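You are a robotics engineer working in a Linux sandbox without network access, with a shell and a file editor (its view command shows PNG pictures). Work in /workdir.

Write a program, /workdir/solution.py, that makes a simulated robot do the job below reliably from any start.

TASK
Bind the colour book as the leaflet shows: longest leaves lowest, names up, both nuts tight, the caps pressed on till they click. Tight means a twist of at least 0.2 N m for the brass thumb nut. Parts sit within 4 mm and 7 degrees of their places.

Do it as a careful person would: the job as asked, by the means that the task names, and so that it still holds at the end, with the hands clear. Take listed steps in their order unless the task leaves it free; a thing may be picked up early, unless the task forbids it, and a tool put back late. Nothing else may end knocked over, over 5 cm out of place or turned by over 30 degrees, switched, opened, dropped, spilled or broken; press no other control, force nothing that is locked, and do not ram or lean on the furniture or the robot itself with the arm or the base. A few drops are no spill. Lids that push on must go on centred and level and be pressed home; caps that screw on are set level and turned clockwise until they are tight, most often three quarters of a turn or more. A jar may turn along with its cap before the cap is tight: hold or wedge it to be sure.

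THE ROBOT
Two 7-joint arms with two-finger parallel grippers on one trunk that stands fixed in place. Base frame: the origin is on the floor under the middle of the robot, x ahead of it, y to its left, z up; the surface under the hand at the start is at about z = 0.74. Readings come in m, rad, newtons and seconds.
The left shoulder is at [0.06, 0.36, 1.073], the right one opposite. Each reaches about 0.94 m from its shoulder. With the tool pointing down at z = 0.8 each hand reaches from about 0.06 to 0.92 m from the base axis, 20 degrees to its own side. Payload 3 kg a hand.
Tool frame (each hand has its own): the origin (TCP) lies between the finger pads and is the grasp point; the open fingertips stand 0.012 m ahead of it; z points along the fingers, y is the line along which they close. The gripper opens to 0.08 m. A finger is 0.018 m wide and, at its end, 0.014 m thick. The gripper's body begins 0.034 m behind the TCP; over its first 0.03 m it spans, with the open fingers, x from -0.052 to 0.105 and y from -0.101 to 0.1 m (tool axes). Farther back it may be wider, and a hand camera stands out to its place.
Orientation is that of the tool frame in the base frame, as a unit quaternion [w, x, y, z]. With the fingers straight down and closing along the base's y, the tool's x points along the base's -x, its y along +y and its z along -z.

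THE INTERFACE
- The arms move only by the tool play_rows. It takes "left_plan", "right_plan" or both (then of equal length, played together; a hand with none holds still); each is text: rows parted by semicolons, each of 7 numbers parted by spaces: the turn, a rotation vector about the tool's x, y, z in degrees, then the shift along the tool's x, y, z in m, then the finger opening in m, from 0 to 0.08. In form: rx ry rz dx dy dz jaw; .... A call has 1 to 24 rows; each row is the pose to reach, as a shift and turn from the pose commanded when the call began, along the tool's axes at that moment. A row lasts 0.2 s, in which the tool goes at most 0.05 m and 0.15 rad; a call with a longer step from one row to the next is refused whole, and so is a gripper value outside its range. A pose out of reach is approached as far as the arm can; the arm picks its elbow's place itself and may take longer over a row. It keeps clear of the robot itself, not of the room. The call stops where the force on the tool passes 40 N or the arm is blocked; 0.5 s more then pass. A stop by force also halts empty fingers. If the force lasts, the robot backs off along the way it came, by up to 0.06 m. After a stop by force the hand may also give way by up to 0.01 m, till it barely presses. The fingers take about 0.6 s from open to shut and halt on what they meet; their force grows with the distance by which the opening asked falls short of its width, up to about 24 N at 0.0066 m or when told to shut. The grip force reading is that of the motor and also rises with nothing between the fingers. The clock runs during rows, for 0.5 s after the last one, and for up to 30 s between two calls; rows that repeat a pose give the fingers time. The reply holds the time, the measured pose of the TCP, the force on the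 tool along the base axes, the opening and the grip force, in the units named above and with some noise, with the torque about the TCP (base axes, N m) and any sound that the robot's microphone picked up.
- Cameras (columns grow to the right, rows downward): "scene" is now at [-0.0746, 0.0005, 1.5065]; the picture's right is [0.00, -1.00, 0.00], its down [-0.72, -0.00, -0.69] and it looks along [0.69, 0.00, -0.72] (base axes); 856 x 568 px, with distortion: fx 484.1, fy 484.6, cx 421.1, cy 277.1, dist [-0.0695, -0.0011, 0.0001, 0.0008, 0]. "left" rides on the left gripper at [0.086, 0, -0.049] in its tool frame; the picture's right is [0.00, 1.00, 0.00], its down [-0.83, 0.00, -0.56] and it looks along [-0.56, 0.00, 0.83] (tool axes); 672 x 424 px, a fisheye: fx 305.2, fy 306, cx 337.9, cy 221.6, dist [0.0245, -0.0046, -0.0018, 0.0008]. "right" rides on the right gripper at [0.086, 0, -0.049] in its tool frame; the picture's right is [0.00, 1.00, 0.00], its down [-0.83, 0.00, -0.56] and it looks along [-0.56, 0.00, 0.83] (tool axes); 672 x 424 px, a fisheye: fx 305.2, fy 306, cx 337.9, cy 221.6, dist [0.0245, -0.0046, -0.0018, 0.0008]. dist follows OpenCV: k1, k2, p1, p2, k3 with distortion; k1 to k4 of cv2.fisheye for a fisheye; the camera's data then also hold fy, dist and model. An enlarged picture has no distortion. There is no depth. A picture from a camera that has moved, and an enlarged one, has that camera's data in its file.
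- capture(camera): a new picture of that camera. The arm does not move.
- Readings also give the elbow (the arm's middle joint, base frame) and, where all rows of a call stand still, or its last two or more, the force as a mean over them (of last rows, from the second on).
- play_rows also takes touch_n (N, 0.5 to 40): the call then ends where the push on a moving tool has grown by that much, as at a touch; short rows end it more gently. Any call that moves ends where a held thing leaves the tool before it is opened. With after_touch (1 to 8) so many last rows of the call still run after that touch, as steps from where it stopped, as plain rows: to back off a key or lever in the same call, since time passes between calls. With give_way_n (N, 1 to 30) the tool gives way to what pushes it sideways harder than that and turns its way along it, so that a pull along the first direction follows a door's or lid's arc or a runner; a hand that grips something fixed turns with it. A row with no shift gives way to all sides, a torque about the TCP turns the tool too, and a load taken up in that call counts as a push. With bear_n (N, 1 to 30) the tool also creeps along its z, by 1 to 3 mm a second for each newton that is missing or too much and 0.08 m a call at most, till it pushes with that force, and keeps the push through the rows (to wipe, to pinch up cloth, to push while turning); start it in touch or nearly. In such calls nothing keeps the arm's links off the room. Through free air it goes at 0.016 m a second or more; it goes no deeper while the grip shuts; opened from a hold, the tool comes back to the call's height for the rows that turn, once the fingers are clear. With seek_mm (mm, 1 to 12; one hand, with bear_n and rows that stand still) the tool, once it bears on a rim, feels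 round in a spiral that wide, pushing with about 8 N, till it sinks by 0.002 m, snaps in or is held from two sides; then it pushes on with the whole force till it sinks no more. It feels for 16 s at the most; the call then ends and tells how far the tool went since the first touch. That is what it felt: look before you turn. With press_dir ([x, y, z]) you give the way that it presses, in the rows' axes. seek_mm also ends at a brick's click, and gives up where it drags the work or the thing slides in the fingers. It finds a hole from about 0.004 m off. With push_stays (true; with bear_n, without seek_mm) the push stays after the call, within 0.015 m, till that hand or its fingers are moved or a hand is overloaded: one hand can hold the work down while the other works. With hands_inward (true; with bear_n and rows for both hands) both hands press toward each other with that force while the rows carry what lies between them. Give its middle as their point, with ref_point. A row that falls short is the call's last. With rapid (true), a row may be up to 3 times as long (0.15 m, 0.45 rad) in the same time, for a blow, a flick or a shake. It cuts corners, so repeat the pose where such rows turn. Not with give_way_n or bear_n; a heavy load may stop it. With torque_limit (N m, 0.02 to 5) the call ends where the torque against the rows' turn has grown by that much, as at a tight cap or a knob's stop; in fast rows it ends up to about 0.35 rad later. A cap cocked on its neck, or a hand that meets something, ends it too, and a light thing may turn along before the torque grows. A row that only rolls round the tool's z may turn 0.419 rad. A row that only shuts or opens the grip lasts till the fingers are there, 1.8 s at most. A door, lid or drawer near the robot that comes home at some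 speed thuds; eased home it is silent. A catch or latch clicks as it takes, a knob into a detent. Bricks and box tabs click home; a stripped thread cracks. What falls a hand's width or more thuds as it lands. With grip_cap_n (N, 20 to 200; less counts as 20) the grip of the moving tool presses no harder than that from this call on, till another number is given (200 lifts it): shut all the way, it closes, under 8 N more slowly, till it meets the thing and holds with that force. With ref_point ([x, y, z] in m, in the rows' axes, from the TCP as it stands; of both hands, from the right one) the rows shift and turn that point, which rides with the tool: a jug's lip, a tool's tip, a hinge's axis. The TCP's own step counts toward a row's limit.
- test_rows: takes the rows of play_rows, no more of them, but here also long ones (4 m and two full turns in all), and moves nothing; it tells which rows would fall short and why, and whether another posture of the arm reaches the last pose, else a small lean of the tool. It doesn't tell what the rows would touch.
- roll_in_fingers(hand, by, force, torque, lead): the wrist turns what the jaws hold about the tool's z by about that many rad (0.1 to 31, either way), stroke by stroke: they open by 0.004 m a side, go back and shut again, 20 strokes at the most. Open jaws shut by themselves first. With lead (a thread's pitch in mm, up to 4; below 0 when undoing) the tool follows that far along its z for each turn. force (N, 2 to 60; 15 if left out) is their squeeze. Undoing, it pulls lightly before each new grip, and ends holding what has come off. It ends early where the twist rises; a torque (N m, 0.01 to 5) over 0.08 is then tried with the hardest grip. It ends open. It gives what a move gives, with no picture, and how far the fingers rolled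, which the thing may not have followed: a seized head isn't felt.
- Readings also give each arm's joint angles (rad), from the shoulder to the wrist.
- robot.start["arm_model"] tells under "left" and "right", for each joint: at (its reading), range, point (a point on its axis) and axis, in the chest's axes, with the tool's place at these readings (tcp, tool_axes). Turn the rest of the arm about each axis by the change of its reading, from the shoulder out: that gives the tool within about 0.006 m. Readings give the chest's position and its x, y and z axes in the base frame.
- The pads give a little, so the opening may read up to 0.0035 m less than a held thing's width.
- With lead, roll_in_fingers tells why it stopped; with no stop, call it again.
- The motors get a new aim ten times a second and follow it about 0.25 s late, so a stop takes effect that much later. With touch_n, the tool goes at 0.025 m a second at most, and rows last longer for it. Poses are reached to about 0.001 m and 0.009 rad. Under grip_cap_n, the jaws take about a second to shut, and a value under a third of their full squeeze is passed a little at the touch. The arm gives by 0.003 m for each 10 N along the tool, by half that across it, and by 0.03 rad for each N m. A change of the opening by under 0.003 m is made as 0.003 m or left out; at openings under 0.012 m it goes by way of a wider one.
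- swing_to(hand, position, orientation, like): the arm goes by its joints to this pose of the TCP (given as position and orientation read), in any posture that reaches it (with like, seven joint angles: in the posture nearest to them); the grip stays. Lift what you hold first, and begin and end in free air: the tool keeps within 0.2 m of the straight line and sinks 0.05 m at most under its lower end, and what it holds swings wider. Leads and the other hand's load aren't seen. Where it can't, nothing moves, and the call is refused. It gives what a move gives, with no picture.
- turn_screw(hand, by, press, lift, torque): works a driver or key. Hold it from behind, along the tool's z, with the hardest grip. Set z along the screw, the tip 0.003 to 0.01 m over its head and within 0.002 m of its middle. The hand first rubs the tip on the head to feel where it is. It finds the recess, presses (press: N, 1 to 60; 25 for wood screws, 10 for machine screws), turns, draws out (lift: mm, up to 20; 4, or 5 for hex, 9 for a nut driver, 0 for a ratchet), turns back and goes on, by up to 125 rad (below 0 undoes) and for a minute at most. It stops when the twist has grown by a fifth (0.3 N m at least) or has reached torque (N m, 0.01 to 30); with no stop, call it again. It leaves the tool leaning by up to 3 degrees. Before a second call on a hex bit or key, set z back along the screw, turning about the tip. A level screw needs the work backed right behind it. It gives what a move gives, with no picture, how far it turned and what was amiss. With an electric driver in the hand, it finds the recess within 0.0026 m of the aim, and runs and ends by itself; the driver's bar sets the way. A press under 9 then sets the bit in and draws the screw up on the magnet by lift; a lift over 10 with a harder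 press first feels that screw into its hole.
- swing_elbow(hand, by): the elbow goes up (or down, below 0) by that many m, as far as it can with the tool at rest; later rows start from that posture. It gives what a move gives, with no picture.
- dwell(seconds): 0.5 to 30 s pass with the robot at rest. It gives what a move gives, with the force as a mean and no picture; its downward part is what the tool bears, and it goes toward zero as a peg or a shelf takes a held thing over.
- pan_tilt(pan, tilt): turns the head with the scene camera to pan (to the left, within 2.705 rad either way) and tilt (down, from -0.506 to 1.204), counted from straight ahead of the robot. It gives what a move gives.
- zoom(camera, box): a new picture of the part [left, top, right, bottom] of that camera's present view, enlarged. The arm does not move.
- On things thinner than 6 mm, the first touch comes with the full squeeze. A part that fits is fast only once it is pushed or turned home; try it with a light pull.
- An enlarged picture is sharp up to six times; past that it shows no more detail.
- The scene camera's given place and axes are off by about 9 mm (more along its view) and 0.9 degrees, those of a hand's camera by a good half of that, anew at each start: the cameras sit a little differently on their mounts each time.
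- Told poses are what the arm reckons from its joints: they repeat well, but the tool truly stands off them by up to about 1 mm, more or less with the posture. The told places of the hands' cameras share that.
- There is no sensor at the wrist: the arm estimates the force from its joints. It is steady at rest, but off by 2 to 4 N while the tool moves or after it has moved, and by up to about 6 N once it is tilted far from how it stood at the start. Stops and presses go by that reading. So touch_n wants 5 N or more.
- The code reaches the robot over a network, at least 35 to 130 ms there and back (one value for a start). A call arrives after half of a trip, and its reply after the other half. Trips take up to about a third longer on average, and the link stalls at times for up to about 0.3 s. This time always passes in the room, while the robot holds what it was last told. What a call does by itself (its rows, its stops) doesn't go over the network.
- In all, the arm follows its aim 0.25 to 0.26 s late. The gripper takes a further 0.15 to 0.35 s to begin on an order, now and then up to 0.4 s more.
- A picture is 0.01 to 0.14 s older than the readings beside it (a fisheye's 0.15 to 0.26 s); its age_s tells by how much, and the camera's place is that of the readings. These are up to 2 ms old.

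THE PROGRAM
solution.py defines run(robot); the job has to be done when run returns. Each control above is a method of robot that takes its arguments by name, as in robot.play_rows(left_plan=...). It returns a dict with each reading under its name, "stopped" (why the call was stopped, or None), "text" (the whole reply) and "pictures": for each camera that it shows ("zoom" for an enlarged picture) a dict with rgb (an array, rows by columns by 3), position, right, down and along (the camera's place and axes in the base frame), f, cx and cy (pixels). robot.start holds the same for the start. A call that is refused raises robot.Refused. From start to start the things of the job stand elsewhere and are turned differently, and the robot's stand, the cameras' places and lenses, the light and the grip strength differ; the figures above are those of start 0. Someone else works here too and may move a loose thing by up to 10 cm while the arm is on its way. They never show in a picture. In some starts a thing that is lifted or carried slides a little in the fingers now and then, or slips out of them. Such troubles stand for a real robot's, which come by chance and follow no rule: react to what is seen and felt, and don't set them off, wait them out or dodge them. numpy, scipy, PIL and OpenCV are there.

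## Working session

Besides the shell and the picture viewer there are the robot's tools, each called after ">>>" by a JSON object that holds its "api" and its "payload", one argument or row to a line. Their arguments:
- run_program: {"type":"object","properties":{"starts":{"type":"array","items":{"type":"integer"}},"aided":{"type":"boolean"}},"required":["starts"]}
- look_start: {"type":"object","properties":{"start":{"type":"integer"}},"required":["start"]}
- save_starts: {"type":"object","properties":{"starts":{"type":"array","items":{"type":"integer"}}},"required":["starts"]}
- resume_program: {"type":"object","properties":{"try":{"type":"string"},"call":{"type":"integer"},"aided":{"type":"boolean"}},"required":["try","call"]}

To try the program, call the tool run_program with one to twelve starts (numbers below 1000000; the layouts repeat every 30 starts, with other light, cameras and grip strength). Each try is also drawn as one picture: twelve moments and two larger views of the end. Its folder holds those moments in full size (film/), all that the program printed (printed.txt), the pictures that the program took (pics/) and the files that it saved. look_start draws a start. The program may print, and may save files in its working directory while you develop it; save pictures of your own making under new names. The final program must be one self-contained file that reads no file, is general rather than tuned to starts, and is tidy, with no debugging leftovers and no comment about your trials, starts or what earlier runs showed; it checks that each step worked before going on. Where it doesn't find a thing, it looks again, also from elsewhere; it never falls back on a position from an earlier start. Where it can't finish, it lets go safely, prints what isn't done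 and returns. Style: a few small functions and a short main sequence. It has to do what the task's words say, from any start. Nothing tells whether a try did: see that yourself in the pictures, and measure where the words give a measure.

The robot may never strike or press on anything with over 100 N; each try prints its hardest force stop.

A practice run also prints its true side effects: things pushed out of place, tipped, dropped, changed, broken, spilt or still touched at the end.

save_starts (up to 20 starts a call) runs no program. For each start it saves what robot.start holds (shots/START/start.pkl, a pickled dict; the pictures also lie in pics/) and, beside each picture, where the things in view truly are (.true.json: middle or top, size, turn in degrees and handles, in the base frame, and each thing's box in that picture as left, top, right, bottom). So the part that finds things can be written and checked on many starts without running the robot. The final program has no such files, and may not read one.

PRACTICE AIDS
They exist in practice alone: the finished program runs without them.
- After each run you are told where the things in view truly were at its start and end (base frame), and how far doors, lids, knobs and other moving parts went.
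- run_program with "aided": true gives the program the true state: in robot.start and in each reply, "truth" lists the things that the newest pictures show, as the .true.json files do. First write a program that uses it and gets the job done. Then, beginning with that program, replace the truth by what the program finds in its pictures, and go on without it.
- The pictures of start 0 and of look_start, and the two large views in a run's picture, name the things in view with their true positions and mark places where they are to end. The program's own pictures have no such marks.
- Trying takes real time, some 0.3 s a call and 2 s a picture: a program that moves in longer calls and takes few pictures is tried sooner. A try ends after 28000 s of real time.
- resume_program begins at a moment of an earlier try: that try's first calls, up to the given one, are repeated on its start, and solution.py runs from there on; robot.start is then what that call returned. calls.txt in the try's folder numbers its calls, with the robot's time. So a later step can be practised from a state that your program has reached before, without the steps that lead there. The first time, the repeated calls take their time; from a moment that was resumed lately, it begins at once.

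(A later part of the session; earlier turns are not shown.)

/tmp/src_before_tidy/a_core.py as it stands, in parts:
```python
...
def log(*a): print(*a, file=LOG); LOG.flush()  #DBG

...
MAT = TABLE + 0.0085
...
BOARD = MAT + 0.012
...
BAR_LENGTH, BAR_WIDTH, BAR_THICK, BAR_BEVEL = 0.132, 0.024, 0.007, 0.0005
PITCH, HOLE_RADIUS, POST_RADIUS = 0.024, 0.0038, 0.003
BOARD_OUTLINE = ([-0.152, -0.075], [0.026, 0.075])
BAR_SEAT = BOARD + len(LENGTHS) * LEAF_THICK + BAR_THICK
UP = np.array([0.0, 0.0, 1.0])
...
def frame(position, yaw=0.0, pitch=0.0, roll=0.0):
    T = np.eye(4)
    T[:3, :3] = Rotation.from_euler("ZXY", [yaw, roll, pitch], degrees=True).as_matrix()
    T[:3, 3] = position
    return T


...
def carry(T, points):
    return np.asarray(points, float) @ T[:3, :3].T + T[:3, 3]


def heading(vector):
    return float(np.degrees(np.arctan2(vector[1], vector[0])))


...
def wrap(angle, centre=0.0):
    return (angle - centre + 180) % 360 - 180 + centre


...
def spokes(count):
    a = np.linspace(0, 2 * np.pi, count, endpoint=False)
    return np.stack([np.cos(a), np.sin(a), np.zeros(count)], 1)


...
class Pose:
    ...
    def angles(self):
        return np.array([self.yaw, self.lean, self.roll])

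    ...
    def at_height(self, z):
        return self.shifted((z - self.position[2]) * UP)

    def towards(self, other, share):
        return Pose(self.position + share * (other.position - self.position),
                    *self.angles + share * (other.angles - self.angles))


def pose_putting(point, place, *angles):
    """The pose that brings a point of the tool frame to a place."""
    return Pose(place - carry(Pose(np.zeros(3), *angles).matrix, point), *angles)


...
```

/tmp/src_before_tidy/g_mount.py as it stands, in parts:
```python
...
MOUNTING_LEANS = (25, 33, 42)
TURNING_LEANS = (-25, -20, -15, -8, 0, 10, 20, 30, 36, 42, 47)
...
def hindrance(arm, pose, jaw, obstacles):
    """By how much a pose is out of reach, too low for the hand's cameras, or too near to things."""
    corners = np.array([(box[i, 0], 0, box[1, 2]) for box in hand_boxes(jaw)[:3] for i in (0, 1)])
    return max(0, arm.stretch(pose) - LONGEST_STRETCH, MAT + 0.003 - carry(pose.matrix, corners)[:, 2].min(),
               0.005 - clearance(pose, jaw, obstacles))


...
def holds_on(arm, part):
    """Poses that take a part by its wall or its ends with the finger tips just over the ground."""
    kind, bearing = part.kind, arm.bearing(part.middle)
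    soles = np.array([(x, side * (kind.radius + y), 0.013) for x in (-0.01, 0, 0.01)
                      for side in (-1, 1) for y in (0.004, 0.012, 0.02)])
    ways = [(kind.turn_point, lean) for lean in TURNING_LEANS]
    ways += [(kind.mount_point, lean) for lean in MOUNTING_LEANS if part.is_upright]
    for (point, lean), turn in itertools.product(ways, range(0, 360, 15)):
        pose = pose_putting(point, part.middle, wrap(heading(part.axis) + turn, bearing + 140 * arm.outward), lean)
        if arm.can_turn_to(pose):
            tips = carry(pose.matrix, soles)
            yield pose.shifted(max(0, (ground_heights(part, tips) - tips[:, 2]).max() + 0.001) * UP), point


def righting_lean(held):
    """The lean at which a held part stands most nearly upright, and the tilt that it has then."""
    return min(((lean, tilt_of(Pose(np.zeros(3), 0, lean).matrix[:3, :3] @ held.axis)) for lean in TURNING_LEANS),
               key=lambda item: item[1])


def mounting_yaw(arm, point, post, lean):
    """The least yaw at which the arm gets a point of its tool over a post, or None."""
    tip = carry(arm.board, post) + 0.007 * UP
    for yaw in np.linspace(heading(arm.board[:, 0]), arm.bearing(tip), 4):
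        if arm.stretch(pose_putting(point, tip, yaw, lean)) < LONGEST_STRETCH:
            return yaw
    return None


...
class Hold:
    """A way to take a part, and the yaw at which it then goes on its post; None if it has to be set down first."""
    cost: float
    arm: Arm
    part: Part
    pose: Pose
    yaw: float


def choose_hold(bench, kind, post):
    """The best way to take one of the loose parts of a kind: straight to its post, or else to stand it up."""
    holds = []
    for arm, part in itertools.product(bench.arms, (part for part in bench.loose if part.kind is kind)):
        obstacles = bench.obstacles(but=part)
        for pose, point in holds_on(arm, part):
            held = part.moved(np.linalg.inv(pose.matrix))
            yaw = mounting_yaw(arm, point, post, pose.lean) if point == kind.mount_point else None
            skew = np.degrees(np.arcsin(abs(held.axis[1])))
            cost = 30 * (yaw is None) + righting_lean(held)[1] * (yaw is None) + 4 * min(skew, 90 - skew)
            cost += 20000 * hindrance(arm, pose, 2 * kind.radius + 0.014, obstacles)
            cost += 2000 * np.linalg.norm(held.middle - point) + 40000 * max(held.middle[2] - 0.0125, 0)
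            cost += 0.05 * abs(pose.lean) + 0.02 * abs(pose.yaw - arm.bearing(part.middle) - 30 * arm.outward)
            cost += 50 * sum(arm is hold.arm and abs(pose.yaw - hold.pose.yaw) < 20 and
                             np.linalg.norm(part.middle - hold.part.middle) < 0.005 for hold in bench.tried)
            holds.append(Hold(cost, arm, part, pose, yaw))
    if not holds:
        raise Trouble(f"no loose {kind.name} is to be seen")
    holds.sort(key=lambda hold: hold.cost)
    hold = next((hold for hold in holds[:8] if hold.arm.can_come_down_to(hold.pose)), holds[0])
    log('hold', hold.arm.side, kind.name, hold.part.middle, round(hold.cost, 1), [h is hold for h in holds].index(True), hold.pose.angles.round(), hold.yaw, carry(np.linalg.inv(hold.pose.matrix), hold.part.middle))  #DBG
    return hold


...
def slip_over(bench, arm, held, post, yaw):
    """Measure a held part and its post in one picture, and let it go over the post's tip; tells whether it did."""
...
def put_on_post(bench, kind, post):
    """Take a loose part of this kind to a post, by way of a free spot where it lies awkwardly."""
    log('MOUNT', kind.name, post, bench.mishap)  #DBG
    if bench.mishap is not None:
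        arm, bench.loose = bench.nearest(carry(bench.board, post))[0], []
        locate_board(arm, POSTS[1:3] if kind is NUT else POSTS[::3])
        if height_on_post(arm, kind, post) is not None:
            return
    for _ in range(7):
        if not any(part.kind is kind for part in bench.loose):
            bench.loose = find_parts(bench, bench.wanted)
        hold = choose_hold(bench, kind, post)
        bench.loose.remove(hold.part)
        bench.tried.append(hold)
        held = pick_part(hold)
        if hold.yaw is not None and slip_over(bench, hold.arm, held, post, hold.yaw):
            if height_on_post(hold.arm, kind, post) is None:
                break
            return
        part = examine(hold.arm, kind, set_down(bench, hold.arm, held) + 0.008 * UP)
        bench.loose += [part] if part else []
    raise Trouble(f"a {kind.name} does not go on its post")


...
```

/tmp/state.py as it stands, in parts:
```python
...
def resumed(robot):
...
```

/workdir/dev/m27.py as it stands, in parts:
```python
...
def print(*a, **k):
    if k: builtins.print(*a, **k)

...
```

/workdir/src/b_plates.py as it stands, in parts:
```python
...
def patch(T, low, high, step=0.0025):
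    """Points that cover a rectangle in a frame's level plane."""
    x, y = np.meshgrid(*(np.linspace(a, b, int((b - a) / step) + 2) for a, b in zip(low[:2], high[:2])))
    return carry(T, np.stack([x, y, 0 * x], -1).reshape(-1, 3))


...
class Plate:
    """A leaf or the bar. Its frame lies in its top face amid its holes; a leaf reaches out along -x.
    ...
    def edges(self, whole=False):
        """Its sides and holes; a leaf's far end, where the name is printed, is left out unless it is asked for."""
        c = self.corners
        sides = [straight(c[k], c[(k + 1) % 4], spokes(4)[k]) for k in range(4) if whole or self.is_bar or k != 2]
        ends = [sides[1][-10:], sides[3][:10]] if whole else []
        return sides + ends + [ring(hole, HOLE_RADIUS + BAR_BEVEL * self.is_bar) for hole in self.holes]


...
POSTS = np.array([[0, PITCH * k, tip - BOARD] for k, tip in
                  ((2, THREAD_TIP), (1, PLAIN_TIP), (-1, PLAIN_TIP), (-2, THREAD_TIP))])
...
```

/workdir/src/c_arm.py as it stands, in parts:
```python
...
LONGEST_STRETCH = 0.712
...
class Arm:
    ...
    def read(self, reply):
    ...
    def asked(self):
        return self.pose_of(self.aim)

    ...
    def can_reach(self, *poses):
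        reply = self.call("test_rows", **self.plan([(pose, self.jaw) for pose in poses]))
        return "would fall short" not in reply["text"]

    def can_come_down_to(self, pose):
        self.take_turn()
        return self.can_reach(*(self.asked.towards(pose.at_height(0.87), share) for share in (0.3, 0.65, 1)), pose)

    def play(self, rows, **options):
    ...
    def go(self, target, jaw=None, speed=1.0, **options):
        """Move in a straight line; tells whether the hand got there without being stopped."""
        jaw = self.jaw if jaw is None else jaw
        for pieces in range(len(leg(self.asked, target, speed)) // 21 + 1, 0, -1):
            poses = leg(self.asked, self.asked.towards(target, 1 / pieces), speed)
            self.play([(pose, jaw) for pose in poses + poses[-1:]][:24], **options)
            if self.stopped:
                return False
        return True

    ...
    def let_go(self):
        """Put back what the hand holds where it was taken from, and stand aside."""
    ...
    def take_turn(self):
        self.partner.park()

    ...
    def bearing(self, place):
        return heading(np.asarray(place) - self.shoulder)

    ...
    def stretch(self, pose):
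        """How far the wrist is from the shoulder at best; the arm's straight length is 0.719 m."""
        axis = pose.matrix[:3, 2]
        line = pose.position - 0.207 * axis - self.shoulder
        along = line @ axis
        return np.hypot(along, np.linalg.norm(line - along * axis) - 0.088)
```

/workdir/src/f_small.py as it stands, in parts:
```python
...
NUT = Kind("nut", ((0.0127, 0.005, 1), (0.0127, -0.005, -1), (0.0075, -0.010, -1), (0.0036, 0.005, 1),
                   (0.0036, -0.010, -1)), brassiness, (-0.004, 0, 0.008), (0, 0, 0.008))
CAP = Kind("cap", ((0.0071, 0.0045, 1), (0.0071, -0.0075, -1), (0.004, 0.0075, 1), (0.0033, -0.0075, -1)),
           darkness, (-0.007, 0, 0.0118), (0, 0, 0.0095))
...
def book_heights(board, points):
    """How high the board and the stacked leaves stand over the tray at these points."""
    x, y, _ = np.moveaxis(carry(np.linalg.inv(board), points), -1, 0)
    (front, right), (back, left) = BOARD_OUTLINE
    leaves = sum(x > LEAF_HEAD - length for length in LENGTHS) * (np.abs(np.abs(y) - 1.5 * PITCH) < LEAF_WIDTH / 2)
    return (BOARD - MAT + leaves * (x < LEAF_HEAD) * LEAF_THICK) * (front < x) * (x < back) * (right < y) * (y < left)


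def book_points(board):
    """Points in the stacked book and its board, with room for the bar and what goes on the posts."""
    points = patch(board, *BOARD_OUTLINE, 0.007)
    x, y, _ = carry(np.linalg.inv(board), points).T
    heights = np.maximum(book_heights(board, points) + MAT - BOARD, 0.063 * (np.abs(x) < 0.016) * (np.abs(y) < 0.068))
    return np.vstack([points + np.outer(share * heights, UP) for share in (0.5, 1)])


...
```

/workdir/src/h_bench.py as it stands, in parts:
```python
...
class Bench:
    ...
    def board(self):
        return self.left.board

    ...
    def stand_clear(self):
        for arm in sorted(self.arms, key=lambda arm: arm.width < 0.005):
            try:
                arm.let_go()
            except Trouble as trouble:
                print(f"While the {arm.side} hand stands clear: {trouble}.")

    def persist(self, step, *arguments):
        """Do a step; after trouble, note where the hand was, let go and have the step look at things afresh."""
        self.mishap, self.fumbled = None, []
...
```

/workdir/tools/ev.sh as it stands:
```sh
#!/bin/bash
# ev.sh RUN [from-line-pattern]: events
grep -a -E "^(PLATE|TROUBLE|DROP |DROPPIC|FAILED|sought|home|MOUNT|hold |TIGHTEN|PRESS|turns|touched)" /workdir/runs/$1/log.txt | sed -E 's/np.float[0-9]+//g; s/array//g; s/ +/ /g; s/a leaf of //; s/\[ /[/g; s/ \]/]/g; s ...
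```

```bash
cd /workdir && n=$(grep -a -n "MOUNT cap \[0.     0.024" runs/064_start67/log.txt | head -1 | cut -d: -f1); sed -n "$n,\$p" runs/064_start67/log.txt | grep -a -E -B7 "^TROUBLE|^hold" | grep -a -v "^contrast" | cut -c1-215 | head -100
```

```text
MOUNT cap [0.     0.024  0.0545] None
    r 5 err [ 0.   0.3 -0.1] 0.0 0.0 at [ 0.7877 -0.0548  0.9299] 23 15 -0.1 f [-1.6 -1.6 -2.6] w 0.0 16.6 j [ 0.1  0.8  0.4  1.3 -0.4  0.8 -3. ] 1564.0   
    r 14 err [-0.1  0.1  0. ] 0.3 -0.3 at [ 0.6199 -0.4599  0.98  ] -40 10 -0.1 f [ 0.  -0.4 -1.5] w 0.0 16.1 j [-0.3  0.1  0.2  2.2 -0.2  0.7 -2.5] 1567.3   
hold left cap [ 0.7609 -0.0582  0.8041] 70.5 0 [ 2. 42.  0.] -0.03151889618518837 [-0.007   0.      0.0118]
    l 16 err [ 2.2  0.3 -1.4] 0.5 -0.0 at [ 0.7604 -0.058   0.8686] 2 42 0.0 f [ 0.5 -0.6 -0.6] w 0.0281 0.1 j [ 0.5  0.9  0.1  1.4 -1.2  0.5 -1.6] 1571.2   
    l 4 err [ 1.6  1.  -1. ] 0.0 -0.0 at [ 0.7598 -0.0573  0.8465] 2 42 0.1 f [-0.4  1.7  0.8] w 0.0281 0.0 j [ 0.5  1.   0.1  1.3 -1.2  0.5 -1.6] 1572.5   
  shot 141
fit_part cap [ 0.7608 -0.057   0.8041] tilt 2 to -131 score 0.69
    l 4 err [ 0.9  0.9 -1. ] 0.0 -0.0 at [ 0.759  -0.0562  0.8345] 2 42 0.1 f [ 1.2  0.3 -0.7] w 0.0281 0.1 j [ 0.5  1.   0.1  1.3 -1.2  0.5 -1.6] 1574.2   
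    l 5 err [ 1.  -0.1  9.4] -0.1 -0.0 at [ 0.7591 -0.0572  0.8269] 2 42 0.0 f [ 1.4 -0.6  1.2] w 0.0281 0.0 j [ 0.5  1.   0.1  1.3 -1.2  0.4 -1.6] 1575.5 {'touch_n': 8} stopped in row 3 (left hand): the force on th
TROUBLE a cap is not to be gripped
--
  shot 167
    r 19 err [ 0.3 -0.1 -0.7] 0.1 0.1 at [ 0.7189 -0.0367  0.8925] -217 -15 -0.2 f [-2.1 -0.6 -2.3] w 0.0396 0.1 j [ 1.   0.8 -0.6  1.5  0.3  0.8  1. ] 1708.7   
  shot 168
fit_part cap [ 0.7613 -0.0581  0.804 ] tilt 2 to -153 score 0.73
    r 4 err [-0.2 -0.7  0.1] 0.0 0.0 at [ 0.7187 -0.0374  0.9301] -217 -15 -0.2 f [-1.  -0.5 -1.5] w 0.0396 0.1 j [ 1.   0.8 -0.6  1.5  0.2  0.9  1. ] 1711.8   
    r 15 err [-0.1 -0.1  0.2] -0.2 -0.0 at [ 0.6693 -0.2486  0.9552] -129 -3 -0.2 f [-0.9 -1.3 -2.8] w 0.0396 0.1 j [ 0.5  0.3 -0.3  1.9  0.2  0.8 -0.8] 1715.3   
    r 15 err [-0.8  0.   0.4] -0.0 0.0 at [ 0.6192 -0.46    0.9804] -40 10 0.2 f [-0.1 -0.4 -2.7] w 0.0396 0.0 j [ 0.1  0.1 -0.3  2.2 -0.1  0.7 -2.5] 1718.9   
hold left cap [ 0.7613 -0.0581  0.804 ] 101.8 2 [27. 25.  0.] -0.013565484668126244 [-0.007   0.      0.0118]
    l 16 err [-0.2  0.1 -2. ] 0.1 0.0 at [ 0.7623 -0.0574  0.868 ] 27 25 0.4 f [ 0.7  1.2 -0.8] w 0.0281 0.1 j [ 0.5  1.1  0.2  1.  -0.7  1.  -1.7] 1722.7   
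    l 4 err [ 0.3  0.3 -1.3] 0.1 0.0 at [ 0.7628 -0.0572  0.8464] 27 25 0.4 f [1.7 0.7 0.4] w 0.0281 0.1 j [ 0.5  1.1  0.2  1.  -0.7  0.9 -1.7] 1724.1   
  shot 169
fit_part cap [ 0.7619 -0.0568  0.804 ] tilt 4 to -170 score 0.69
    l 4 err [ 0.1 -0.2 -1.4] 0.1 0.0 at [ 0.7632 -0.0564  0.8343] 27 25 0.4 f [-0.1 -0.3 -0.1] w 0.0281 0.0 j [ 0.5  1.1  0.2  1.  -0.7  0.9 -1.7] 1725.8   
    l 5 err [ 0.1 -0.8 15. ] 0.0 0.0 at [ 0.7632 -0.057   0.8327] 27 25 0.0 f [-0.2  0.8  0.1] w 0.0281 0.0 j [ 0.5  1.1  0.2  1.  -0.7  0.9 -1.7] 1727.0 {'touch_n': 8} stopped in row 2 (left hand): the force on the
TROUBLE a cap is not to be gripped
--
    r 19 err [-0.1  0.   0.3] 0.1 -0.1 at [ 0.7247 -0.0685  0.8791] 23 30 -0.0 f [ 0.6 -2.2 -0.7] w 0.04 0.0 j [ 0.2  0.7  0.2  1.8 -0.6  0.2 -2.7] 1852.1   
  shot 194
    r 20 err [-0.2  0.1  0.4] 0.0 0.0 at [ 0.7593 -0.1072  0.8936] -97 -15 -0.1 f [ 0.5 -1.3 -2.9] w 0.04 0.1 j [ 0.3  0.8  0.1  1.4  0.3  0.9 -1.3] 1856.7   
  shot 195
    r 19 err [ 0.5 -0.3 -0.5] -0.3 -0.2 at [ 0.7187 -0.0374  0.8927] -217 -15 0.0 f [-0.6 -2.1 -2.7] w 0.04 0.2 j [ 1.   0.8 -0.6  1.5  0.3  0.8  1. ] 1861.4   
  shot 196
fit_part cap [ 0.7616 -0.0583  0.8041] tilt 1 to 155 score 0.72
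hold right cap [ 0.7616 -0.0583  0.8041] 90.8 0 [-175.  -25.    0.] None [0.     0.     0.0095]
    r 9 err [ 0.3 -0.1  0. ] 0.1 0.0 at [ 0.7579 -0.0588  0.87  ] -175 -25 -0.0 f [-0.8 -2.9 -0.7] w 0.0281 0.0 j [ 0.7  0.8 -0.4  1.6  0.2  0.3  0.3] 1865.5   
    r 4 err [-0.4 -0.2 -0. ] 0.1 0.0 at [ 0.7572 -0.0589  0.8427] -175 -25 -0.0 f [-0.3 -0.6  0.9] w 0.0281 0.1 j [ 0.7  0.8 -0.3  1.6  0.2  0.3  0.3] 1866.8   
  shot 197
fit_part cap [ 0.7595 -0.0582  0.8041] tilt 3 to -22 score 0.73
    r 4 err [ 0.4  0.3 -0.3] 0.1 0.1 at [ 0.7559 -0.0582  0.8304] -175 -25 -0.0 f [ 0.  -1.3  0.9] w 0.0281 0.1 j [ 0.7  0.9 -0.3  1.6  0.2  0.3  0.3] 1868.5   
    r 5 err [ 0.2  0.5 12.9] -0.0 -0.3 at [ 0.7557 -0.058   0.8256] -175 -25 0.1 f [ 0.2 -1.3  0. ] w 0.0281 0.1 j [ 0.7  0.9 -0.3  1.6  0.2  0.3  0.3] 1869.9 {'touch_n': 8} stopped in row 3 (right hand): the force 
TROUBLE a cap is not to be gripped
--
  shot 220
    r 19 err [ 0.4  0.1 -0. ] 0.2 -0.1 at [ 0.7183 -0.0368  0.8932] -217 -15 -0.1 f [-0.9 -1.9 -1.3] w 0.0398 0.0 j [ 1.   0.8 -0.6  1.5  0.3  0.8  1. ] 1985.5   
  shot 221
fit_part cap [ 0.7617 -0.0587  0.8037] tilt 2 to 169 score 0.66
    r 4 err [ 0.  -0.4  0.1] 0.0 0.0 at [ 0.7183 -0.0372  0.9301] -217 -15 -0.1 f [ 2.3  0.5 -1.3] w 0.0398 0.0 j [ 1.   0.8 -0.6  1.5  0.2  0.9  1. ] 1988.4   
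    r 15 err [-0.2 -0.  -0. ] -0.0 0.1 at [ 0.6689 -0.2485  0.955 ] -128 -2 -0.2 f [-1.5 -0.5 -2.5] w 0.0398 0.1 j [ 0.5  0.3 -0.3  1.9  0.2  0.8 -0.9] 1992.0   
    r 15 err [-0.9  0.6  0.9] 0.1 0.1 at [ 0.6191 -0.4594  0.9809] -40 10 0.0 f [-1.   0.7 -0.9] w 0.0398 0.1 j [ 0.2  0.1 -0.3  2.2 -0.1  0.7 -2.5] 1995.6   
hold left cap [ 0.7617 -0.0587  0.8037] 95.2 1 [184. -25.   0.] None [0.     0.     0.0095]
    l 13 err [ 1.1 -0.  -0.2] -0.1 -0.0 at [0.6901 0.2009 0.9247] 112 -8 0.1 f [ 0.3  2.1 -1.4] w 0.0278 0.1 j [ 0.   0.4  0.2  1.9  0.   0.8 -1. ] 1998.8   
    l 13 err [ 0.7 -0.4 -0.7] -0.2 -0.1 at [ 0.7584 -0.0594  0.8693] 183 -25 -0.1 f [0.6 0.5 0. ] w 0.0278 0.2 j [ 0.8  1.  -0.3  1.3 -0.1  0.6  0.8] 2001.9   
    l 4 err [ 0.8  0.2 -0.8] -0.2 -0.1 at [ 0.7585 -0.0588  0.8416] 183 -25 -0.1 f [0.9 1.3 0.2] w 0.0278 0.0 j [ 0.8  1.  -0.3  1.3 -0.   0.6  0.8] 2003.3   
  shot 222
fit_part cap [ 0.7603 -0.056   0.8037] tilt 5 to 160 score 0.73
    l 4 err [ 0.4  0.  -0.3] -0.2 -0.1 at [ 0.7567 -0.0562  0.8301] 183 -25 -0.1 f [1.  0.9 1.7] w 0.0278 0.0 j [ 0.8  1.  -0.3  1.3 -0.1  0.5  0.8] 2005.0   
    l 5 err [ 0.1 -0.3 14. ] -0.0 -0.3 at [ 0.7564 -0.0565  0.8264] 184 -25 0.2 f [ 2.6 -0.5  1.2] w 0.0278 0.1 j [ 0.8  1.  -0.3  1.3 -0.   0.5  0.8] 2006.3 {'touch_n': 8} stopped in row 3 (left hand): the force on
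TROUBLE a cap is not to be gripped
--
  shot 245
    r 19 err [ 0.2 -0.   0.1] 0.1 -0.2 at [ 0.7189 -0.0372  0.8933] -217 -15 -0.2 f [ 0.3  0.2 -0.5] w 0.04 0.0 j [ 1.   0.8 -0.6  1.5  0.3  0.8  1. ] 2123.5   
  shot 246
fit_part cap [ 0.7617 -0.0586  0.804 ] tilt 2 to 177 score 0.72
    r 4 err [-0.2 -0.2  0.1] 0.1 -0.0 at [ 0.7187 -0.0374  0.9301] -217 -15 -0.2 f [-1.3 -1.  -1.5] w 0.04 0.0 j [ 1.   0.8 -0.7  1.5  0.3  0.9  1. ] 2126.7   
    r 15 err [-0.1 -0.3 -0.7] -0.0 0.0 at [ 0.6693 -0.2489  0.9543] -128 -3 0.2 f [-1.5 -0.6 -0.9] w 0.04 0.1 j [ 0.5  0.3 -0.4  2.   0.2  0.8 -0.9] 2130.3   
    r 15 err [-0.6 -0.2 -0.5] -0.2 0.1 at [ 0.6194 -0.4602  0.9795] -40 10 0.1 f [ 0.1 -0.2 -1.3] w 0.04 0.0 j [ 0.2  0.1 -0.4  2.2 -0.1  0.7 -2.5] 2133.9   
hold left cap [ 0.7617 -0.0586  0.804 ] 103.8 5 [-18.  25.   0.] 0.0031714733404657096 [-0.007  -0.      0.0118]
    l 16 err [-1.  -0.3 -2.1] 0.1 -0.2 at [ 0.762  -0.0593  0.8679] -18 25 0.0 f [ 0.1  1.  -0.3] w 0.0278 0.0 j [ 0.3  1.   0.3  1.3 -0.6  0.5 -2.6] 2137.7   
    l 4 err [-0.4  0.2 -1.3] 0.1 -0.2 at [ 0.7626 -0.0588  0.8463] -18 25 0.0 f [ 2.  -0.1  1.3] w 0.0278 0.0 j [ 0.3  1.   0.3  1.3 -0.6  0.5 -2.5] 2139.1   
  shot 247
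fit_part cap [ 0.7615 -0.058   0.804 ] tilt 3 to 167 score 0.70
    l 4 err [-0.1 -0.4 -0.7] 0.1 -0.1 at [ 0.7627 -0.0588  0.8349] -18 25 0.0 f [1.8 1.2 0.3] w 0.0278 0.1 j [ 0.3  1.   0.3  1.3 -0.6  0.5 -2.5] 2140.8   
    l 5 err [-0.7  1.   7.7] 0.1 -0.1 at [ 0.7621 -0.0574  0.8253] -18 25 0.0 f [2.2 0.4 1.8] w 0.0278 0.0 j [ 0.3  1.   0.3  1.3 -0.6  0.5 -2.5] 2142.1 {'touch_n': 8} stopped in row 3 (left hand): the force on the 
TROUBLE a cap is not to be gripped
--
    r 19 err [ 0.2 -0.2  0.3] -0.2 0.1 at [ 0.7243 -0.0686  0.8791] 23 30 0.0 f [ 2.  -0.8 -1.8] w 0.0396 0.0 j [ 0.2  0.7  0.2  1.8 -0.6  0.1 -2.7] 2207.4   
  shot 263
    r 20 err [-0.2  0.1  0.3] 0.2 0.3 at [ 0.7586 -0.1071  0.8935] -97 -15 0.1 f [-1.9 -0.2 -1.4] w 0.0396 0.1 j [ 0.2  0.8  0.1  1.5  0.2  0.8 -1.3] 2212.0   
  shot 264
    r 19 err [ 0.2 -0.2 -0.2] -0.3 0.1 at [ 0.7177 -0.0371  0.893 ] -217 -15 -0.0 f [-1.1 -1.3 -0.7] w 0.0396 0.1 j [ 1.   0.8 -0.6  1.5  0.3  0.8  1. ] 2216.5   
  shot 265
fit_part cap [ 0.7615 -0.0589  0.8038] tilt 1 to -126 score 0.71
hold right cap [ 0.7615 -0.0589  0.8038] 104.2 6 [24. 42.  0.] -0.09560798071274687 [-0.007  -0.      0.0118]
    r 20 err [-0.1  0.4  0.1] -0.1 -0.0 at [ 0.7382 -0.0481  0.8817] -97 14 -0.0 f [-2.8  0.1 -2.3] w 0.0285 0.1 j [ 0.6  1.  -0.2  1.1 -0.1  1.2 -1. ] 2223.0   
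    r 20 err [-0.3 -0.2 -0.4] -0.1 0.1 at [ 0.7588 -0.0602  0.8696] 24 42 -0.2 f [-0.7 -0.5  0.5] w 0.0285 0.0 j [ 0.3  0.8 -0.   1.7 -0.9 -0.1 -2.3] 2227.6   
    r 4 err [-0.6  0.   0.1] -0.1 0.1 at [ 0.7585 -0.06    0.8474] 24 42 -0.2 f [ 0.6 -1.1  0.3] w 0.0285 0.0 j [ 0.4  0.8 -0.1  1.7 -0.9 -0.2 -2.3] 2229.0   
  shot 266
fit_part cap [ 0.7616 -0.0594  0.8038] tilt 3 to 77 score 0.69
    r 4 err [-0.2  0.2 -0.2] -0.1 0.1 at [ 0.759  -0.0603  0.8351] 24 42 -0.2 f [2.4 0.2 0.2] w 0.0285 0.1 j [ 0.4  0.9 -0.1  1.7 -0.9 -0.2 -2.3] 2230.7   
    r 5 err [-0.1 -0.4 14.5] -0.2 -0.5 at [ 0.7591 -0.0609  0.8318] 24 42 -0.0 f [ 2.  -1.6  1.9] w 0.0288 0.1 j [ 0.4  0.9 -0.1  1.6 -0.9 -0.2 -2.3] 2231.9 {'touch_n': 8} stopped in row 3 (right hand): the force on
TROUBLE a cap is not to be gripped
```

View /workdir/runs/064_start67/film.png

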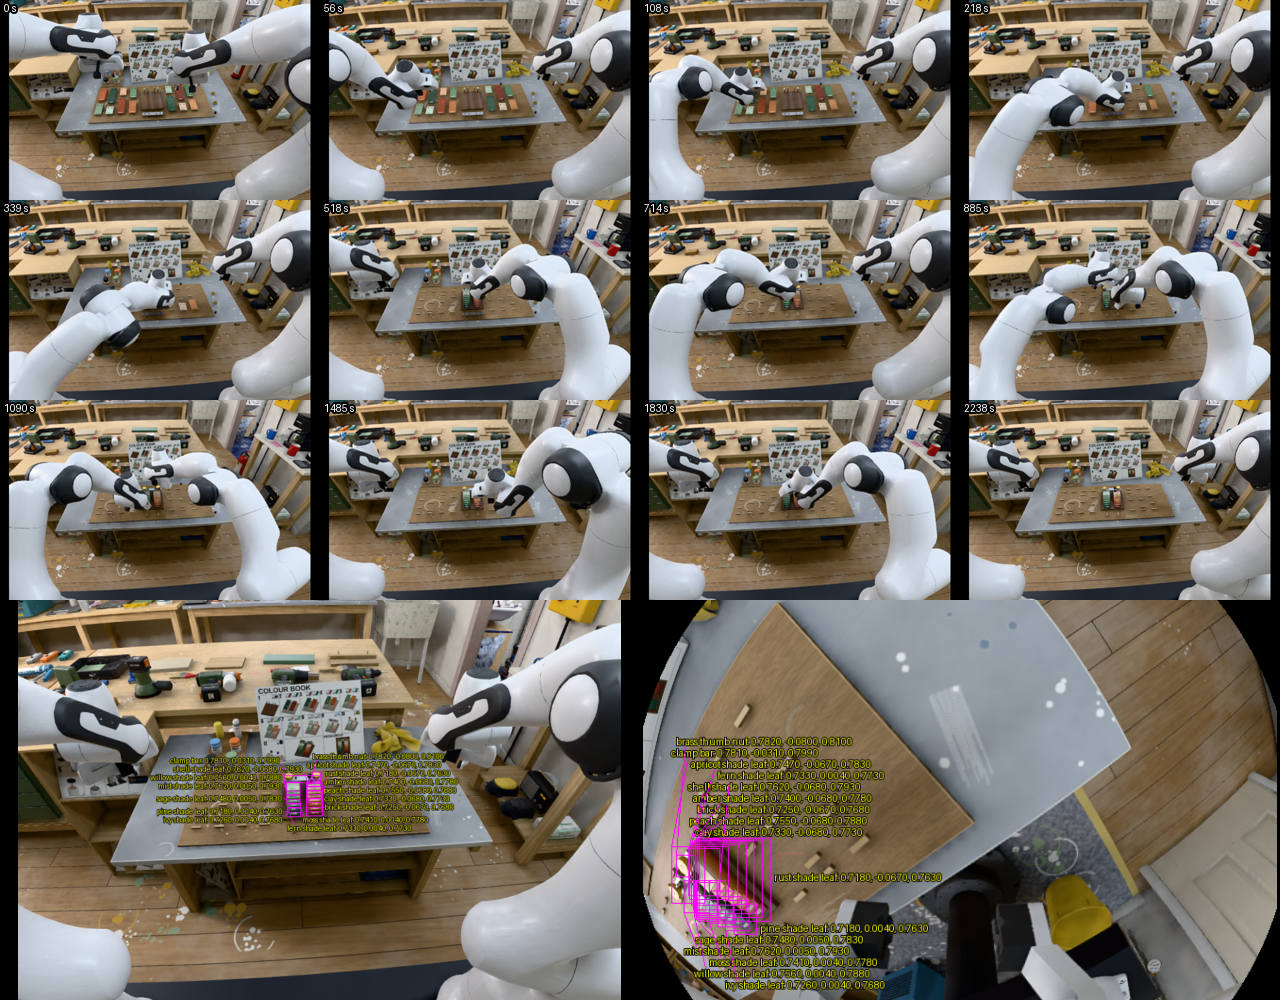

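```bash
cd /workdir && for s in 48 69 42 35 74; do echo "== $s"; tools/ev.sh 064_start$s | grep -B2 -A4 "^TROUBLE" | cut -c1-110; done; n=$(grep -a -n "does not get to" runs/064_start48/log.txt | head -1 | cut -d: -f1); sed -n "$((n-7)),$((n+4))p" runs/064_start48/log.txt | cut -c1-200
```

```text
== 48
MOUNT nut [0. 0.048 0.056] None
hold right nut [0.540 -0.266 0.752] 32.5 0 [1. 36. 0.] None [-0. 0. 0.008]
TROUBLE the right hand does not get to [0.536 -0.267 0.789]
MOUNT nut [0. 0.048 0.056] [0.536 -0.266 0.760]
hold left nut [0.540 -0.266 0.752] 32.9 0 [-0. 42. 0.] None [0. 0. 0.008]
hold left nut [0.666 -0.008 0.758] 2.8 0 [79. 25. 0.] 0.085 [-0.004 0. 0.008]
TIGHTEN left
--
MOUNT cap [0. 0.024 0.054] None
hold left cap [0.575 -0.100 0.757] 1.9 0 [-42. 25. 0.] 0.532 [-0.007 -0. 0.011]
TROUBLE a cap is no longer where it was
MOUNT cap [0. 0.024 0.054] [0.576 -0.101 0.760]
hold right cap [0.586 -0.019 0.756] 2.8 0 [-57. 33. 0.] 12.089 [-0.007 0. 0.011]
PRESS left
== 69
PLATE 156 mm [0. 0.036 0.005] None
PLATE 156 mm [0. -0.036 0.005] None
TROUBLE a part slipped out of the fingers
PLATE 156 mm [0. -0.036 0.005] [0.625 -0.137 0.760]
sought 156 mm [0.720 -0.139 0.760] [-0.9 4.6 -0.] True 0.365
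home right 0.000 [-0.029 0. -0.006] 0.0 0 0
sought 156 mm [0.846 -0.136 0.761] [-0.7 0.6 -0.1] True 0.353
PLATE 141 mm [0. 0.036 0.01] None
TROUBLE a part slipped out of the fingers
PLATE 141 mm [0. 0.036 0.01] [0.618 -0.061 0.760]
sought 141 mm [0.698 -0.061 0.753] [0.7 6.1 -0.3] True 0.225
home left 0.0 [-0.053 0. -0.006] 0.0 0 0
sought 141 mm [0.733 -0.062 0.761] [0.3 -0. -0.5] True 0.218
== 42
MOUNT nut [0. -0.048 0.056] None
hold right nut [0.569 -0.356 0.759] 3.5 0 [7. 25. 0.] -0.308 [-0.004 0. 0.008]
TROUBLE a part slipped out of the fingers
MOUNT nut [0. -0.048 0.056] [0.570 -0.356 0.760]
hold right nut [0.568 -0.356 0.759] 3.5 0 [-141. 25. 0.] 0.197 [-0.004 0. 0.008]
MOUNT nut [0. 0.048 0.056] None
hold left nut [0.534 -0.273 0.753] 52.5 1 [174. -25. 0.] None [0. 0. 0.008]
== 35
PLATE 156 mm [0. 0.036 0.005] None
TROUBLE a part slipped out of the fingers
PLATE 156 mm [0. 0.036 0.005] [0.630 0.296 0.760]
sought 156 mm [0.754 0.300 0.758] [1.4 4.1 0.3] True 0.263
home left 0.0 [-0.060 0. -0.006] 0.0 0 0
sought 156 mm [0.845 0.298 0.761] [-0.1 0.1 -0.1] True 0.258
== 74
PLATE 81 mm [0. -0.036 0.03] None
PLATE 66 mm [0. 0.036 0.035] None
TROUBLE a part slipped out of the fingers
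PLATE 66 mm [0. 0.036 0.035] [0.605 0.298 0.760]
sought 66 mm [0.626 0.300 0.766] [-0.6 -14.3 0.3] True 0.136
home left 0.0 [-0.020 0. -0.006] 0.0 0 0
sought 66 mm [0.656 0.298 0.764] [-0.3 -3.2 0.9] True 0.136
--
MOUNT cap [0. -0.024 0.054] None
hold right cap [0.755 -0.319 0.757] 1.4 0 [-34. 25. 0.] -0.613 [-0.007 0. 0.011]
TROUBLE a part slipped out of the fingers
MOUNT cap [0. -0.024 0.054] [0.748 -0.171 0.760]
hold right cap [0.590 -0.340 0.757] 3.2 0 [-127. 25. 0.] -0.627 [-0.007 0. 0.011]
PRESS right
MOUNT cap [0. 0.024 0.054] None
fit_part nut [0.7837 0.0715 0.8193] tilt 0 to 0 score 0.79
   on post [-0.0017  0.1649  6.7579]
MOUNT nut [0.     0.048  0.0565] None
hold right nut [ 0.5406 -0.2666  0.7529] 32.5 0 [ 1. 36.  0.] None [-0.     0.     0.008]
    r 13 err [-0.5 -0.1 -0.7] 0.0 -0.1 at [ 0.5354 -0.2668  0.8693] 1 36 0.3 f [-1.   1.1 -1.4] w 0.0394 0.1 j [ 1.3  0.6 -1.2  2.7 -0.7 -0.6 -2.1] 676.8   
   SHORT ['right hand out of reach, approached as far as the arm can: row 2 (row 2: joint 6 at its end (1 is at the shoulder); short by 0.024 m and 0.0 rad)']
    r 5 err [ 0.1  0.  44.4] 0.0 -0.1 at [ 0.536  -0.2667  0.8338] 1 36 0.3 f [ 0.9  0.3 -1.7] w 0.0394 0.1 j [ 0.7  0.4 -0.5  2.7 -0.  -0.6 -2.8] 678.2  out of reach 
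TROUBLE the right hand does not get to [ 0.536 -0.267  0.789]
    r 2 err [0. 0. 0.] -0.0 0.1 at [ 0.536  -0.2667  0.8338] 1 36 -0.2 f [ 0.6 -0.1 -1.5] w 0.0465 0.1 j [ 0.8  0.5 -0.5  2.7 -0.  -0.6 -2.8] 679.4   
    r 6 err [-0.4  0.4 -0.4] -0.2 -0.0 at [ 0.5356 -0.2663  0.9296] 1 36 -0.4 f [ 0.1 -0.4 -2.6] w 0.0465 0.1 j [ 1.3  0.1 -0.9  2.8  0.5 -0.3 -3.3] 681.1   
    r 10 err [-0.9  0.5  0.1] -0.0 0.2 at [ 0.6191 -0.4595  0.9801] -40 10 -0.1 f [-0.4  0.5 -1.9] w 0.0465 0.1 j [ 1.2  0.6 -1.4  2.2  0.7  0.8 -3. ] 683.7   
   swing [ 0.6203 -0.4596  0.9805] [-40.0292  10.2328   0.0646] [-0.059, 0.11, -0.101, 2.227, -0.127, 0.656, -2.51] 686.7 None
```

```bash
cd /workdir && for r in runs/064_*; do echo -n "$r: "; grep -a -E "^turns" $r/log.txt | tr '\n' ' '; grep -a -c SHORT $r/log.txt; done; grep -a -h "^hold " runs/06[1234]*/log.txt | sed -E 's/\[ +/[/g; s/ +/ /g' | awk '{print $2,$3,$10,($12=="None"?"None":"mount")}' | sort | uniq -c; grep -a -h "SHORT" runs/06[34]*/log.txt | sed -E 's/row [0-9]+//g; s/short by.*//' | cut -c1-140 | sort | uniq -c
```

```text
runs/064_start32: turns 6.4 turns 6.399999999999999 0
runs/064_start34: turns 6.400000000000001 turns 6.4 0
runs/064_start35: turns 6.4 turns 6.4 0
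runs/064_start42: turns 6.4 turns 6.4 0
runs/064_start47: turns 6.4 turns 6.4 0
runs/064_start48: turns 6.4 turns 6.399999999999999 1
runs/064_start63: turns 6.400000000000001 turns 6.4 0
runs/064_start66: turns 6.4 turns 6.4 0
runs/064_start67: turns 6.4 turns 6.4 4
runs/064_start69: turns 6.4 turns 6.399999999999999 0
runs/064_start74: turns 6.400000000000001 turns 6.4 0
runs/064_start75: turns 6.533333333333333 turns 6.4 0
      1 left cap -15. None
      1 left cap -25. None
      6 left cap 0.] mount
      4 left cap 25. mount
      1 left cap 42. mount
      1 left cap [-18. mount
      1 left cap [27. mount
      1 left nut -20. None
      1 left nut -25. None
      3 left nut 0.] mount
      3 left nut 25. mount
      1 left nut 42. None
      1 left nut [113. mount
      1 right cap -15. None
      1 right cap -25. None
      5 right cap 0.] mount
     39 right cap 25. mount
      4 right cap 33. mount
      1 right cap 42. None
      3 right cap 42. mount
      1 right cap [-29. mount
      2 right cap [-5. mount
      1 right cap [-94. mount
      1 right cap [-99. mount
      1 right cap [6. mount
      1 right nut -20. None
      2 right nut -25. None
      1 right nut -8. None
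      3 right nut 0.] mount
      1 right nut 20. None
     32 right nut 25. mount
      3 right nut 30. None
     10 right nut 33. mount
      1 right nut 36. None
      1 right nut [-132. mount
      1 right nut [-32. mount
      1 right nut [-50. mount
      1 right nut [-75. mount
      1 right nut [8. mount
      6    SHORT ['right hand out of reach, approached as far as the arm can:  (: joint 5, 6 at its end (1 is at the shoulder); 
      1    SHORT ['right hand out of reach, approached as far as the arm can:  (: joint 6 at its end (1 is at the shoulder); 
```

```bash
cd /workdir && cat tools/res.sh; cat dev/m25.py; grep -n -E " 13(6[0-9]|5[5-9])(\.| )| 156[0-9]\." runs/064_start67/calls.txt | cut -c1-110 | head -30; head -3 runs/064_start67/calls.txt | cut -c1-160; n=$(grep -a -n "MOUNT cap" runs/064_start67/log.txt | head -1 | cut -d: -f1); sed -n "$((n-4)),$((n+2))p" runs/064_start67/log.txt | cut -c1-200
```

```text
#!/bin/bash
# res.sh run main.py : dev build whose run() starts from a resumed moment; calibration is taken from that run's log
cd /workdir
python3 - "$1" > /tmp/state.py <<'P'
import sys,re,numpy as np
L=open(f'/workdir/runs/{sys.argv[1]}/log.txt',errors='replace').read()
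c=re.findall(r'calib \d+ \[(.*?)\] \[(.*?)\]',L)
fx=[list(np.radians(np.array(a.split(),float)))+list(np.array(b.split(),float)[:3]/1e3) for a,b in c]
b=[b for b in re.findall(r'fit_board \[(.*?)\] (\S+) \d+ (\S+)',L) if float(b[2])>.85][-1]
print('\n\nFIX =',[[float(v) for v in f] for f in fx]); print('BOARD0 =',[float(v) for v in b[0].split()],',',b[1])
lv={}
for l,p,h,r in re.findall(r'\n   (\d+) \[(.*?)\] (\S+) (\S+)',L):
    p=[float(v) for v in p.split()]
    if all(np.linalg.norm(np.subtract(p,q[1]))>.02 for q in lv.values()): lv[len(lv)]=(int(l)/1000,p,float(h),float(r))
print('LEAVES =',list(lv.values()))
print('''
class Resumed:
    def __init__(self, robot):
        self.r = robot
        self.start = dict(robot.capture(camera='left'))
        self.start['pictures'] = {**self.start['pictures'], **robot.capture(camera='right')['pictures']}
        self.start = {**robot.dwell(seconds=0.5), 'pictures': self.start['pictures']}
    def __getattr__(self, k): return getattr(self.r, k)

def resumed(robot):
    robot = Resumed(robot)
    bench = Bench(robot); left, right = bench.arms
    bench.plates = sorted([Plate(l, frame(p, h), r, rest=frame(p, h)) for l, p, h, r in LEAVES], key=lambda plate: (plate.is_bar, -plate.length, plate.redness))
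    for arm, fix in zip((left, right), FIX):
        arm.fix, arm.board, arm.jaw = np.array(fix), frame(*BOARD0), round(arm.width, 3)
    return bench
''')
P
cat src/*.py /tmp/state.py $2 > solution.py; python3 -m py_compile solution.py

def run(robot):
    bench = resumed(robot)
    try:
        for k, leaf in enumerate(bench.plates[:10]):
            seat = frame([0, (-1) ** k * 1.5 * PITCH, (k // 2 + 1) * LEAF_THICK])
            if k < 8:
                leaf.seat = seat
            else:
                bench.persist(lay_plate, leaf, seat)
    except Trouble as trouble:
        log('FAILED', trouble)
    bench.stand_clear()

_sight, N = sight_plate, [0]
def sight_plate(*a):
    N[0] += 1
    if N[0] > 14:
        raise KeyError('too many looks')
    return _sight(*a)
886:886 1358.4 s play_rows
887:887 1359.7 s play_rows
888:888 1359.8 s zoom
889:889 1361.7 s play_rows
890:890 1361.8 s zoom
891:891 1363.1 s test_rows
892:892 1366.3 s play_rows
893:893 1367.9 s play_rows
894:894 1368.0 s zoom
895:895 1369.7 s play_rows
1000:1000 1560.2 s play_rows
1001:1001 1561.9 s play_rows
1002:1002 1564.0 s play_rows
1003:1003 1567.3 s play_rows
1004:1004 1567.4 s test_rows
1 1.4 s play_rows
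2 4.6 s play_rows
3 7.7 s play_rows
    r 5 err [-0.7  0.2  0.6] 0.1 0.1 at [ 0.781  -0.0807  0.8525] 0 22 0.1 f [-0.9 -0.3 -1.3] w 0.0352 0.1 j [ 0.2  0.8  0.2  1.5 -0.6  0.5 -2.3] 1361.7   
  shot 110
fit_part nut [ 0.781  -0.0806  0.8125] tilt 0 to 0 score 0.79
   on post [ 0.0231  0.225  -0.0471]
MOUNT cap [ 0.     -0.024   0.0545] None
hold right cap [ 0.5825 -0.4456  0.7482] 2.3 0 [-51.  42.   0.] -0.4366834704219963 [-0.007   0.      0.0118]
    r 13 err [0.1 0.  1. ] 0.0 -0.1 at [ 0.5809 -0.4435  0.871 ] -51 42 -0.4 f [-0.7  0.5 -1.7] w 0.0283 0.0 j [ 0.6  0.3 -0.7  2.4 -1.6  0.3 -0.8] 1366.3   
```

```bash
cd /workdir && python3 - <<'E'
def sub(p,old,new):
    s=open(p).read(); assert s.count(old)==1,(p,old); open(p,'w').write(s.replace(old,new))
sub('src/c_arm.py','''    def can_come_down_to(self, pose):
        self.take_turn()
        return self.can_reach(*(self.asked.towards(pose.at_height(0.87), share) for share in (0.3, 0.65, 1)), pose)
''','''    def can_visit(self, poses):
        """Whether the hand can come down to these poses one after another; its joints' ends depend on the way."""
        self.take_turn()
        way = [self.asked]
        for pose in poses:
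            above = pose.at_height(0.87)
            way += [way[-1].towards(above, share) for share in (0.3, 0.65, 1)] + [pose, above]
        return self.can_reach(*way[1:])
''')
sub('src/c_arm.py','''        jaw = self.jaw if jaw is None else jaw
''','''        jaw = self.jaw if jaw is None or self.held else jaw
''')
sub('src/h_bench.py','''        for arm in sorted(self.arms, key=lambda arm: arm.width < 0.005):
            try:
                arm.let_go()
            except Trouble as trouble:
                print(f"While the {arm.side} hand stands clear: {trouble}.")
''','''        for arm in sorted(self.arms, key=lambda arm: arm.width < 0.005):
            for _ in range(3):
                try:
                    arm.let_go()
                    break
                except Trouble as trouble:
                    print(f"While the {arm.side} hand stands clear: {trouble}.")
''')
sub('src/f_small.py','''    """Points in the stacked book and its board, with room for the bar and what goes on the posts."""
    points = patch(board, *BOARD_OUTLINE, 0.007)
    x, y, _ = carry(np.linalg.inv(board), points).T
    heights = np.maximum(book_heights(board, points) + MAT - BOARD, 0.063 * (np.abs(x) < 0.016) * (np.abs(y) < 0.068))
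    return np.vstack([points + np.outer(share * heights, UP) for share in (0.5, 1)])
''','''    """Points in the stacked book, its board and its bar, and wherever the nuts and caps may be on their posts."""
    points = patch(board, *BOARD_OUTLINE, 0.007)
    leaves = [points + np.outer(book_heights(board, points) + MAT - BOARD, share * UP) for share in (0.5, 1)]
    fittings = [carry(board, [0, post[1], z] + radius * spokes(12)) for post, kind in zip(POSTS, (NUT, CAP, CAP, NUT))
                for z in (0.048, 0.055, 0.063) for radius in (POST_RADIUS, kind.radius)]
    return np.vstack([*leaves, *fittings, Plate(BAR_LENGTH, board @ frame((BAR_SEAT - BOARD) * UP)).top])
''')
sub('src/g_mount.py','''    """Poses that take a part by its wall or its ends with the finger tips just over the ground."""
''','''    """Poses that take a part by its wall or its ends with the finger tips just over the ground.

    For want of room it may be taken with the pads' front edges."""
''')
sub('src/g_mount.py','''    ways = [(kind.turn_point, lean) for lean in TURNING_LEANS]
    ways += [(kind.mount_point, lean) for lean in MOUNTING_LEANS if part.is_upright]
    for (point, lean), turn in itertools.product(ways, range(0, 360, 15)):
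        pose = pose_putting(point, part.middle, wrap(heading(part.axis) + turn, bearing + 140 * arm.outward), lean)
''','''    ways = [(kind.turn_point, 0, lean) for lean in TURNING_LEANS] + [(kind.turn_point, 0.006, lean) for lean in (0, 10)]
    ways += [(kind.mount_point, 0, lean) for lean in MOUNTING_LEANS if part.is_upright]
    for (point, forward, lean), turn in itertools.product(ways, range(0, 360, 15)):
        yaw = wrap(heading(part.axis) + turn, bearing + 140 * arm.outward)
        pose = pose_putting(np.add(point, [forward, 0, 0]), part.middle, yaw, lean)
''')
sub('src/g_mount.py','''def mounting_yaw(arm, point, post, lean):
    """The least yaw at which the arm gets a point of its tool over a post, or None."""
    tip = carry(arm.board, post) + 0.007 * UP
    for yaw in np.linspace(heading(arm.board[:, 0]), arm.bearing(tip), 4):
        if arm.stretch(pose_putting(point, tip, yaw, lean)) < LONGEST_STRETCH:
            return yaw
    return None
''','''def mounting_pose(arm, point, post, lean):
    """The pose of least yaw in which the arm gets a point of its tool over a post, or None."""
    tip = carry(arm.board, post) + 0.007 * UP
    poses = (pose_putting(point, tip, yaw, lean) for yaw in np.linspace(heading(arm.board[:, 0]), arm.bearing(tip), 4))
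    return next((pose for pose in poses if arm.stretch(pose) < LONGEST_STRETCH), None)
''')
sub('src/g_mount.py','''    """A way to take a part, and the yaw at which it then goes on its post; None if it has to be set down first."""
    cost: float
    arm: Arm
    part: Part
    pose: Pose
    yaw: float
''','''    """A way to take a part, and the pose in which it then goes on its post; None if it has to be set down first."""
    cost: float
    arm: Arm
    part: Part
    pose: Pose
    mounting: Pose

    def is_in_reach(self):
        return self.arm.can_visit([self.pose, self.mounting] if self.mounting else [self.pose])
''')
sub('src/g_mount.py','''            yaw = mounting_yaw(arm, point, post, pose.lean) if point == kind.mount_point else None
            skew = np.degrees(np.arcsin(abs(held.axis[1])))
            cost = 30 * (yaw is None) + righting_lean(held)[1] * (yaw is None) + 4 * min(skew, 90 - skew)
            cost += 20000 * hindrance(arm, pose, 2 * kind.radius + 0.014, obstacles)
''','''            mounting = mounting_pose(arm, point, post, pose.lean) if point == kind.mount_point else None
            skew = np.degrees(np.arcsin(abs(held.axis[1])))
            amiss = hindrance(arm, pose, 2 * kind.radius + 0.014, obstacles)
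            cost = 0 if mounting else 30 + righting_lean(held)[1]
            cost += 4 * min(skew, 90 - skew) + 20000 * amiss + 150 * (amiss > 0.0045)
''')
sub('src/g_mount.py','''Hold(cost, arm, part, pose, yaw)''','''Hold(cost, arm, part, pose, mounting)''')
sub('src/g_mount.py','''    hold = next((hold for hold in holds[:8] if hold.arm.can_come_down_to(hold.pose)), holds[0])
''','''    hold = next(filter(Hold.is_in_reach, holds[:60]), holds[0])
''')
sub('src/g_mount.py','''hold.pose.angles.round(), hold.yaw, carry''','''hold.pose.angles.round(), hold.mounting and hold.mounting.yaw, carry''')
sub('src/g_mount.py','''        if hold.yaw is not None and slip_over(bench, hold.arm, held, post, hold.yaw):''','''        if hold.mounting and slip_over(bench, hold.arm, held, post, hold.mounting.yaw):''')
E
cat > dev/m28.py <<'E'

def run(robot):
    bench = resumed(robot)
    bench.wanted = [CAP, CAP]
    try:
        first = bench.right.pose.position[2] < 0.9
        for post in POSTS[[2, 1]] if first else POSTS[[1]]:
            if not first: bench.wanted = [CAP]
            bench.persist(put_on_post, CAP, post)
            bench.wanted.remove(CAP)
            bench.persist(press_home, post)
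        print('bound')
    except Trouble as trouble:
        log('FAILED', trouble)
    bench.stand_clear()
E
tools/res.sh 064_start67 dev/m28.py
```

```text
(no output)
```

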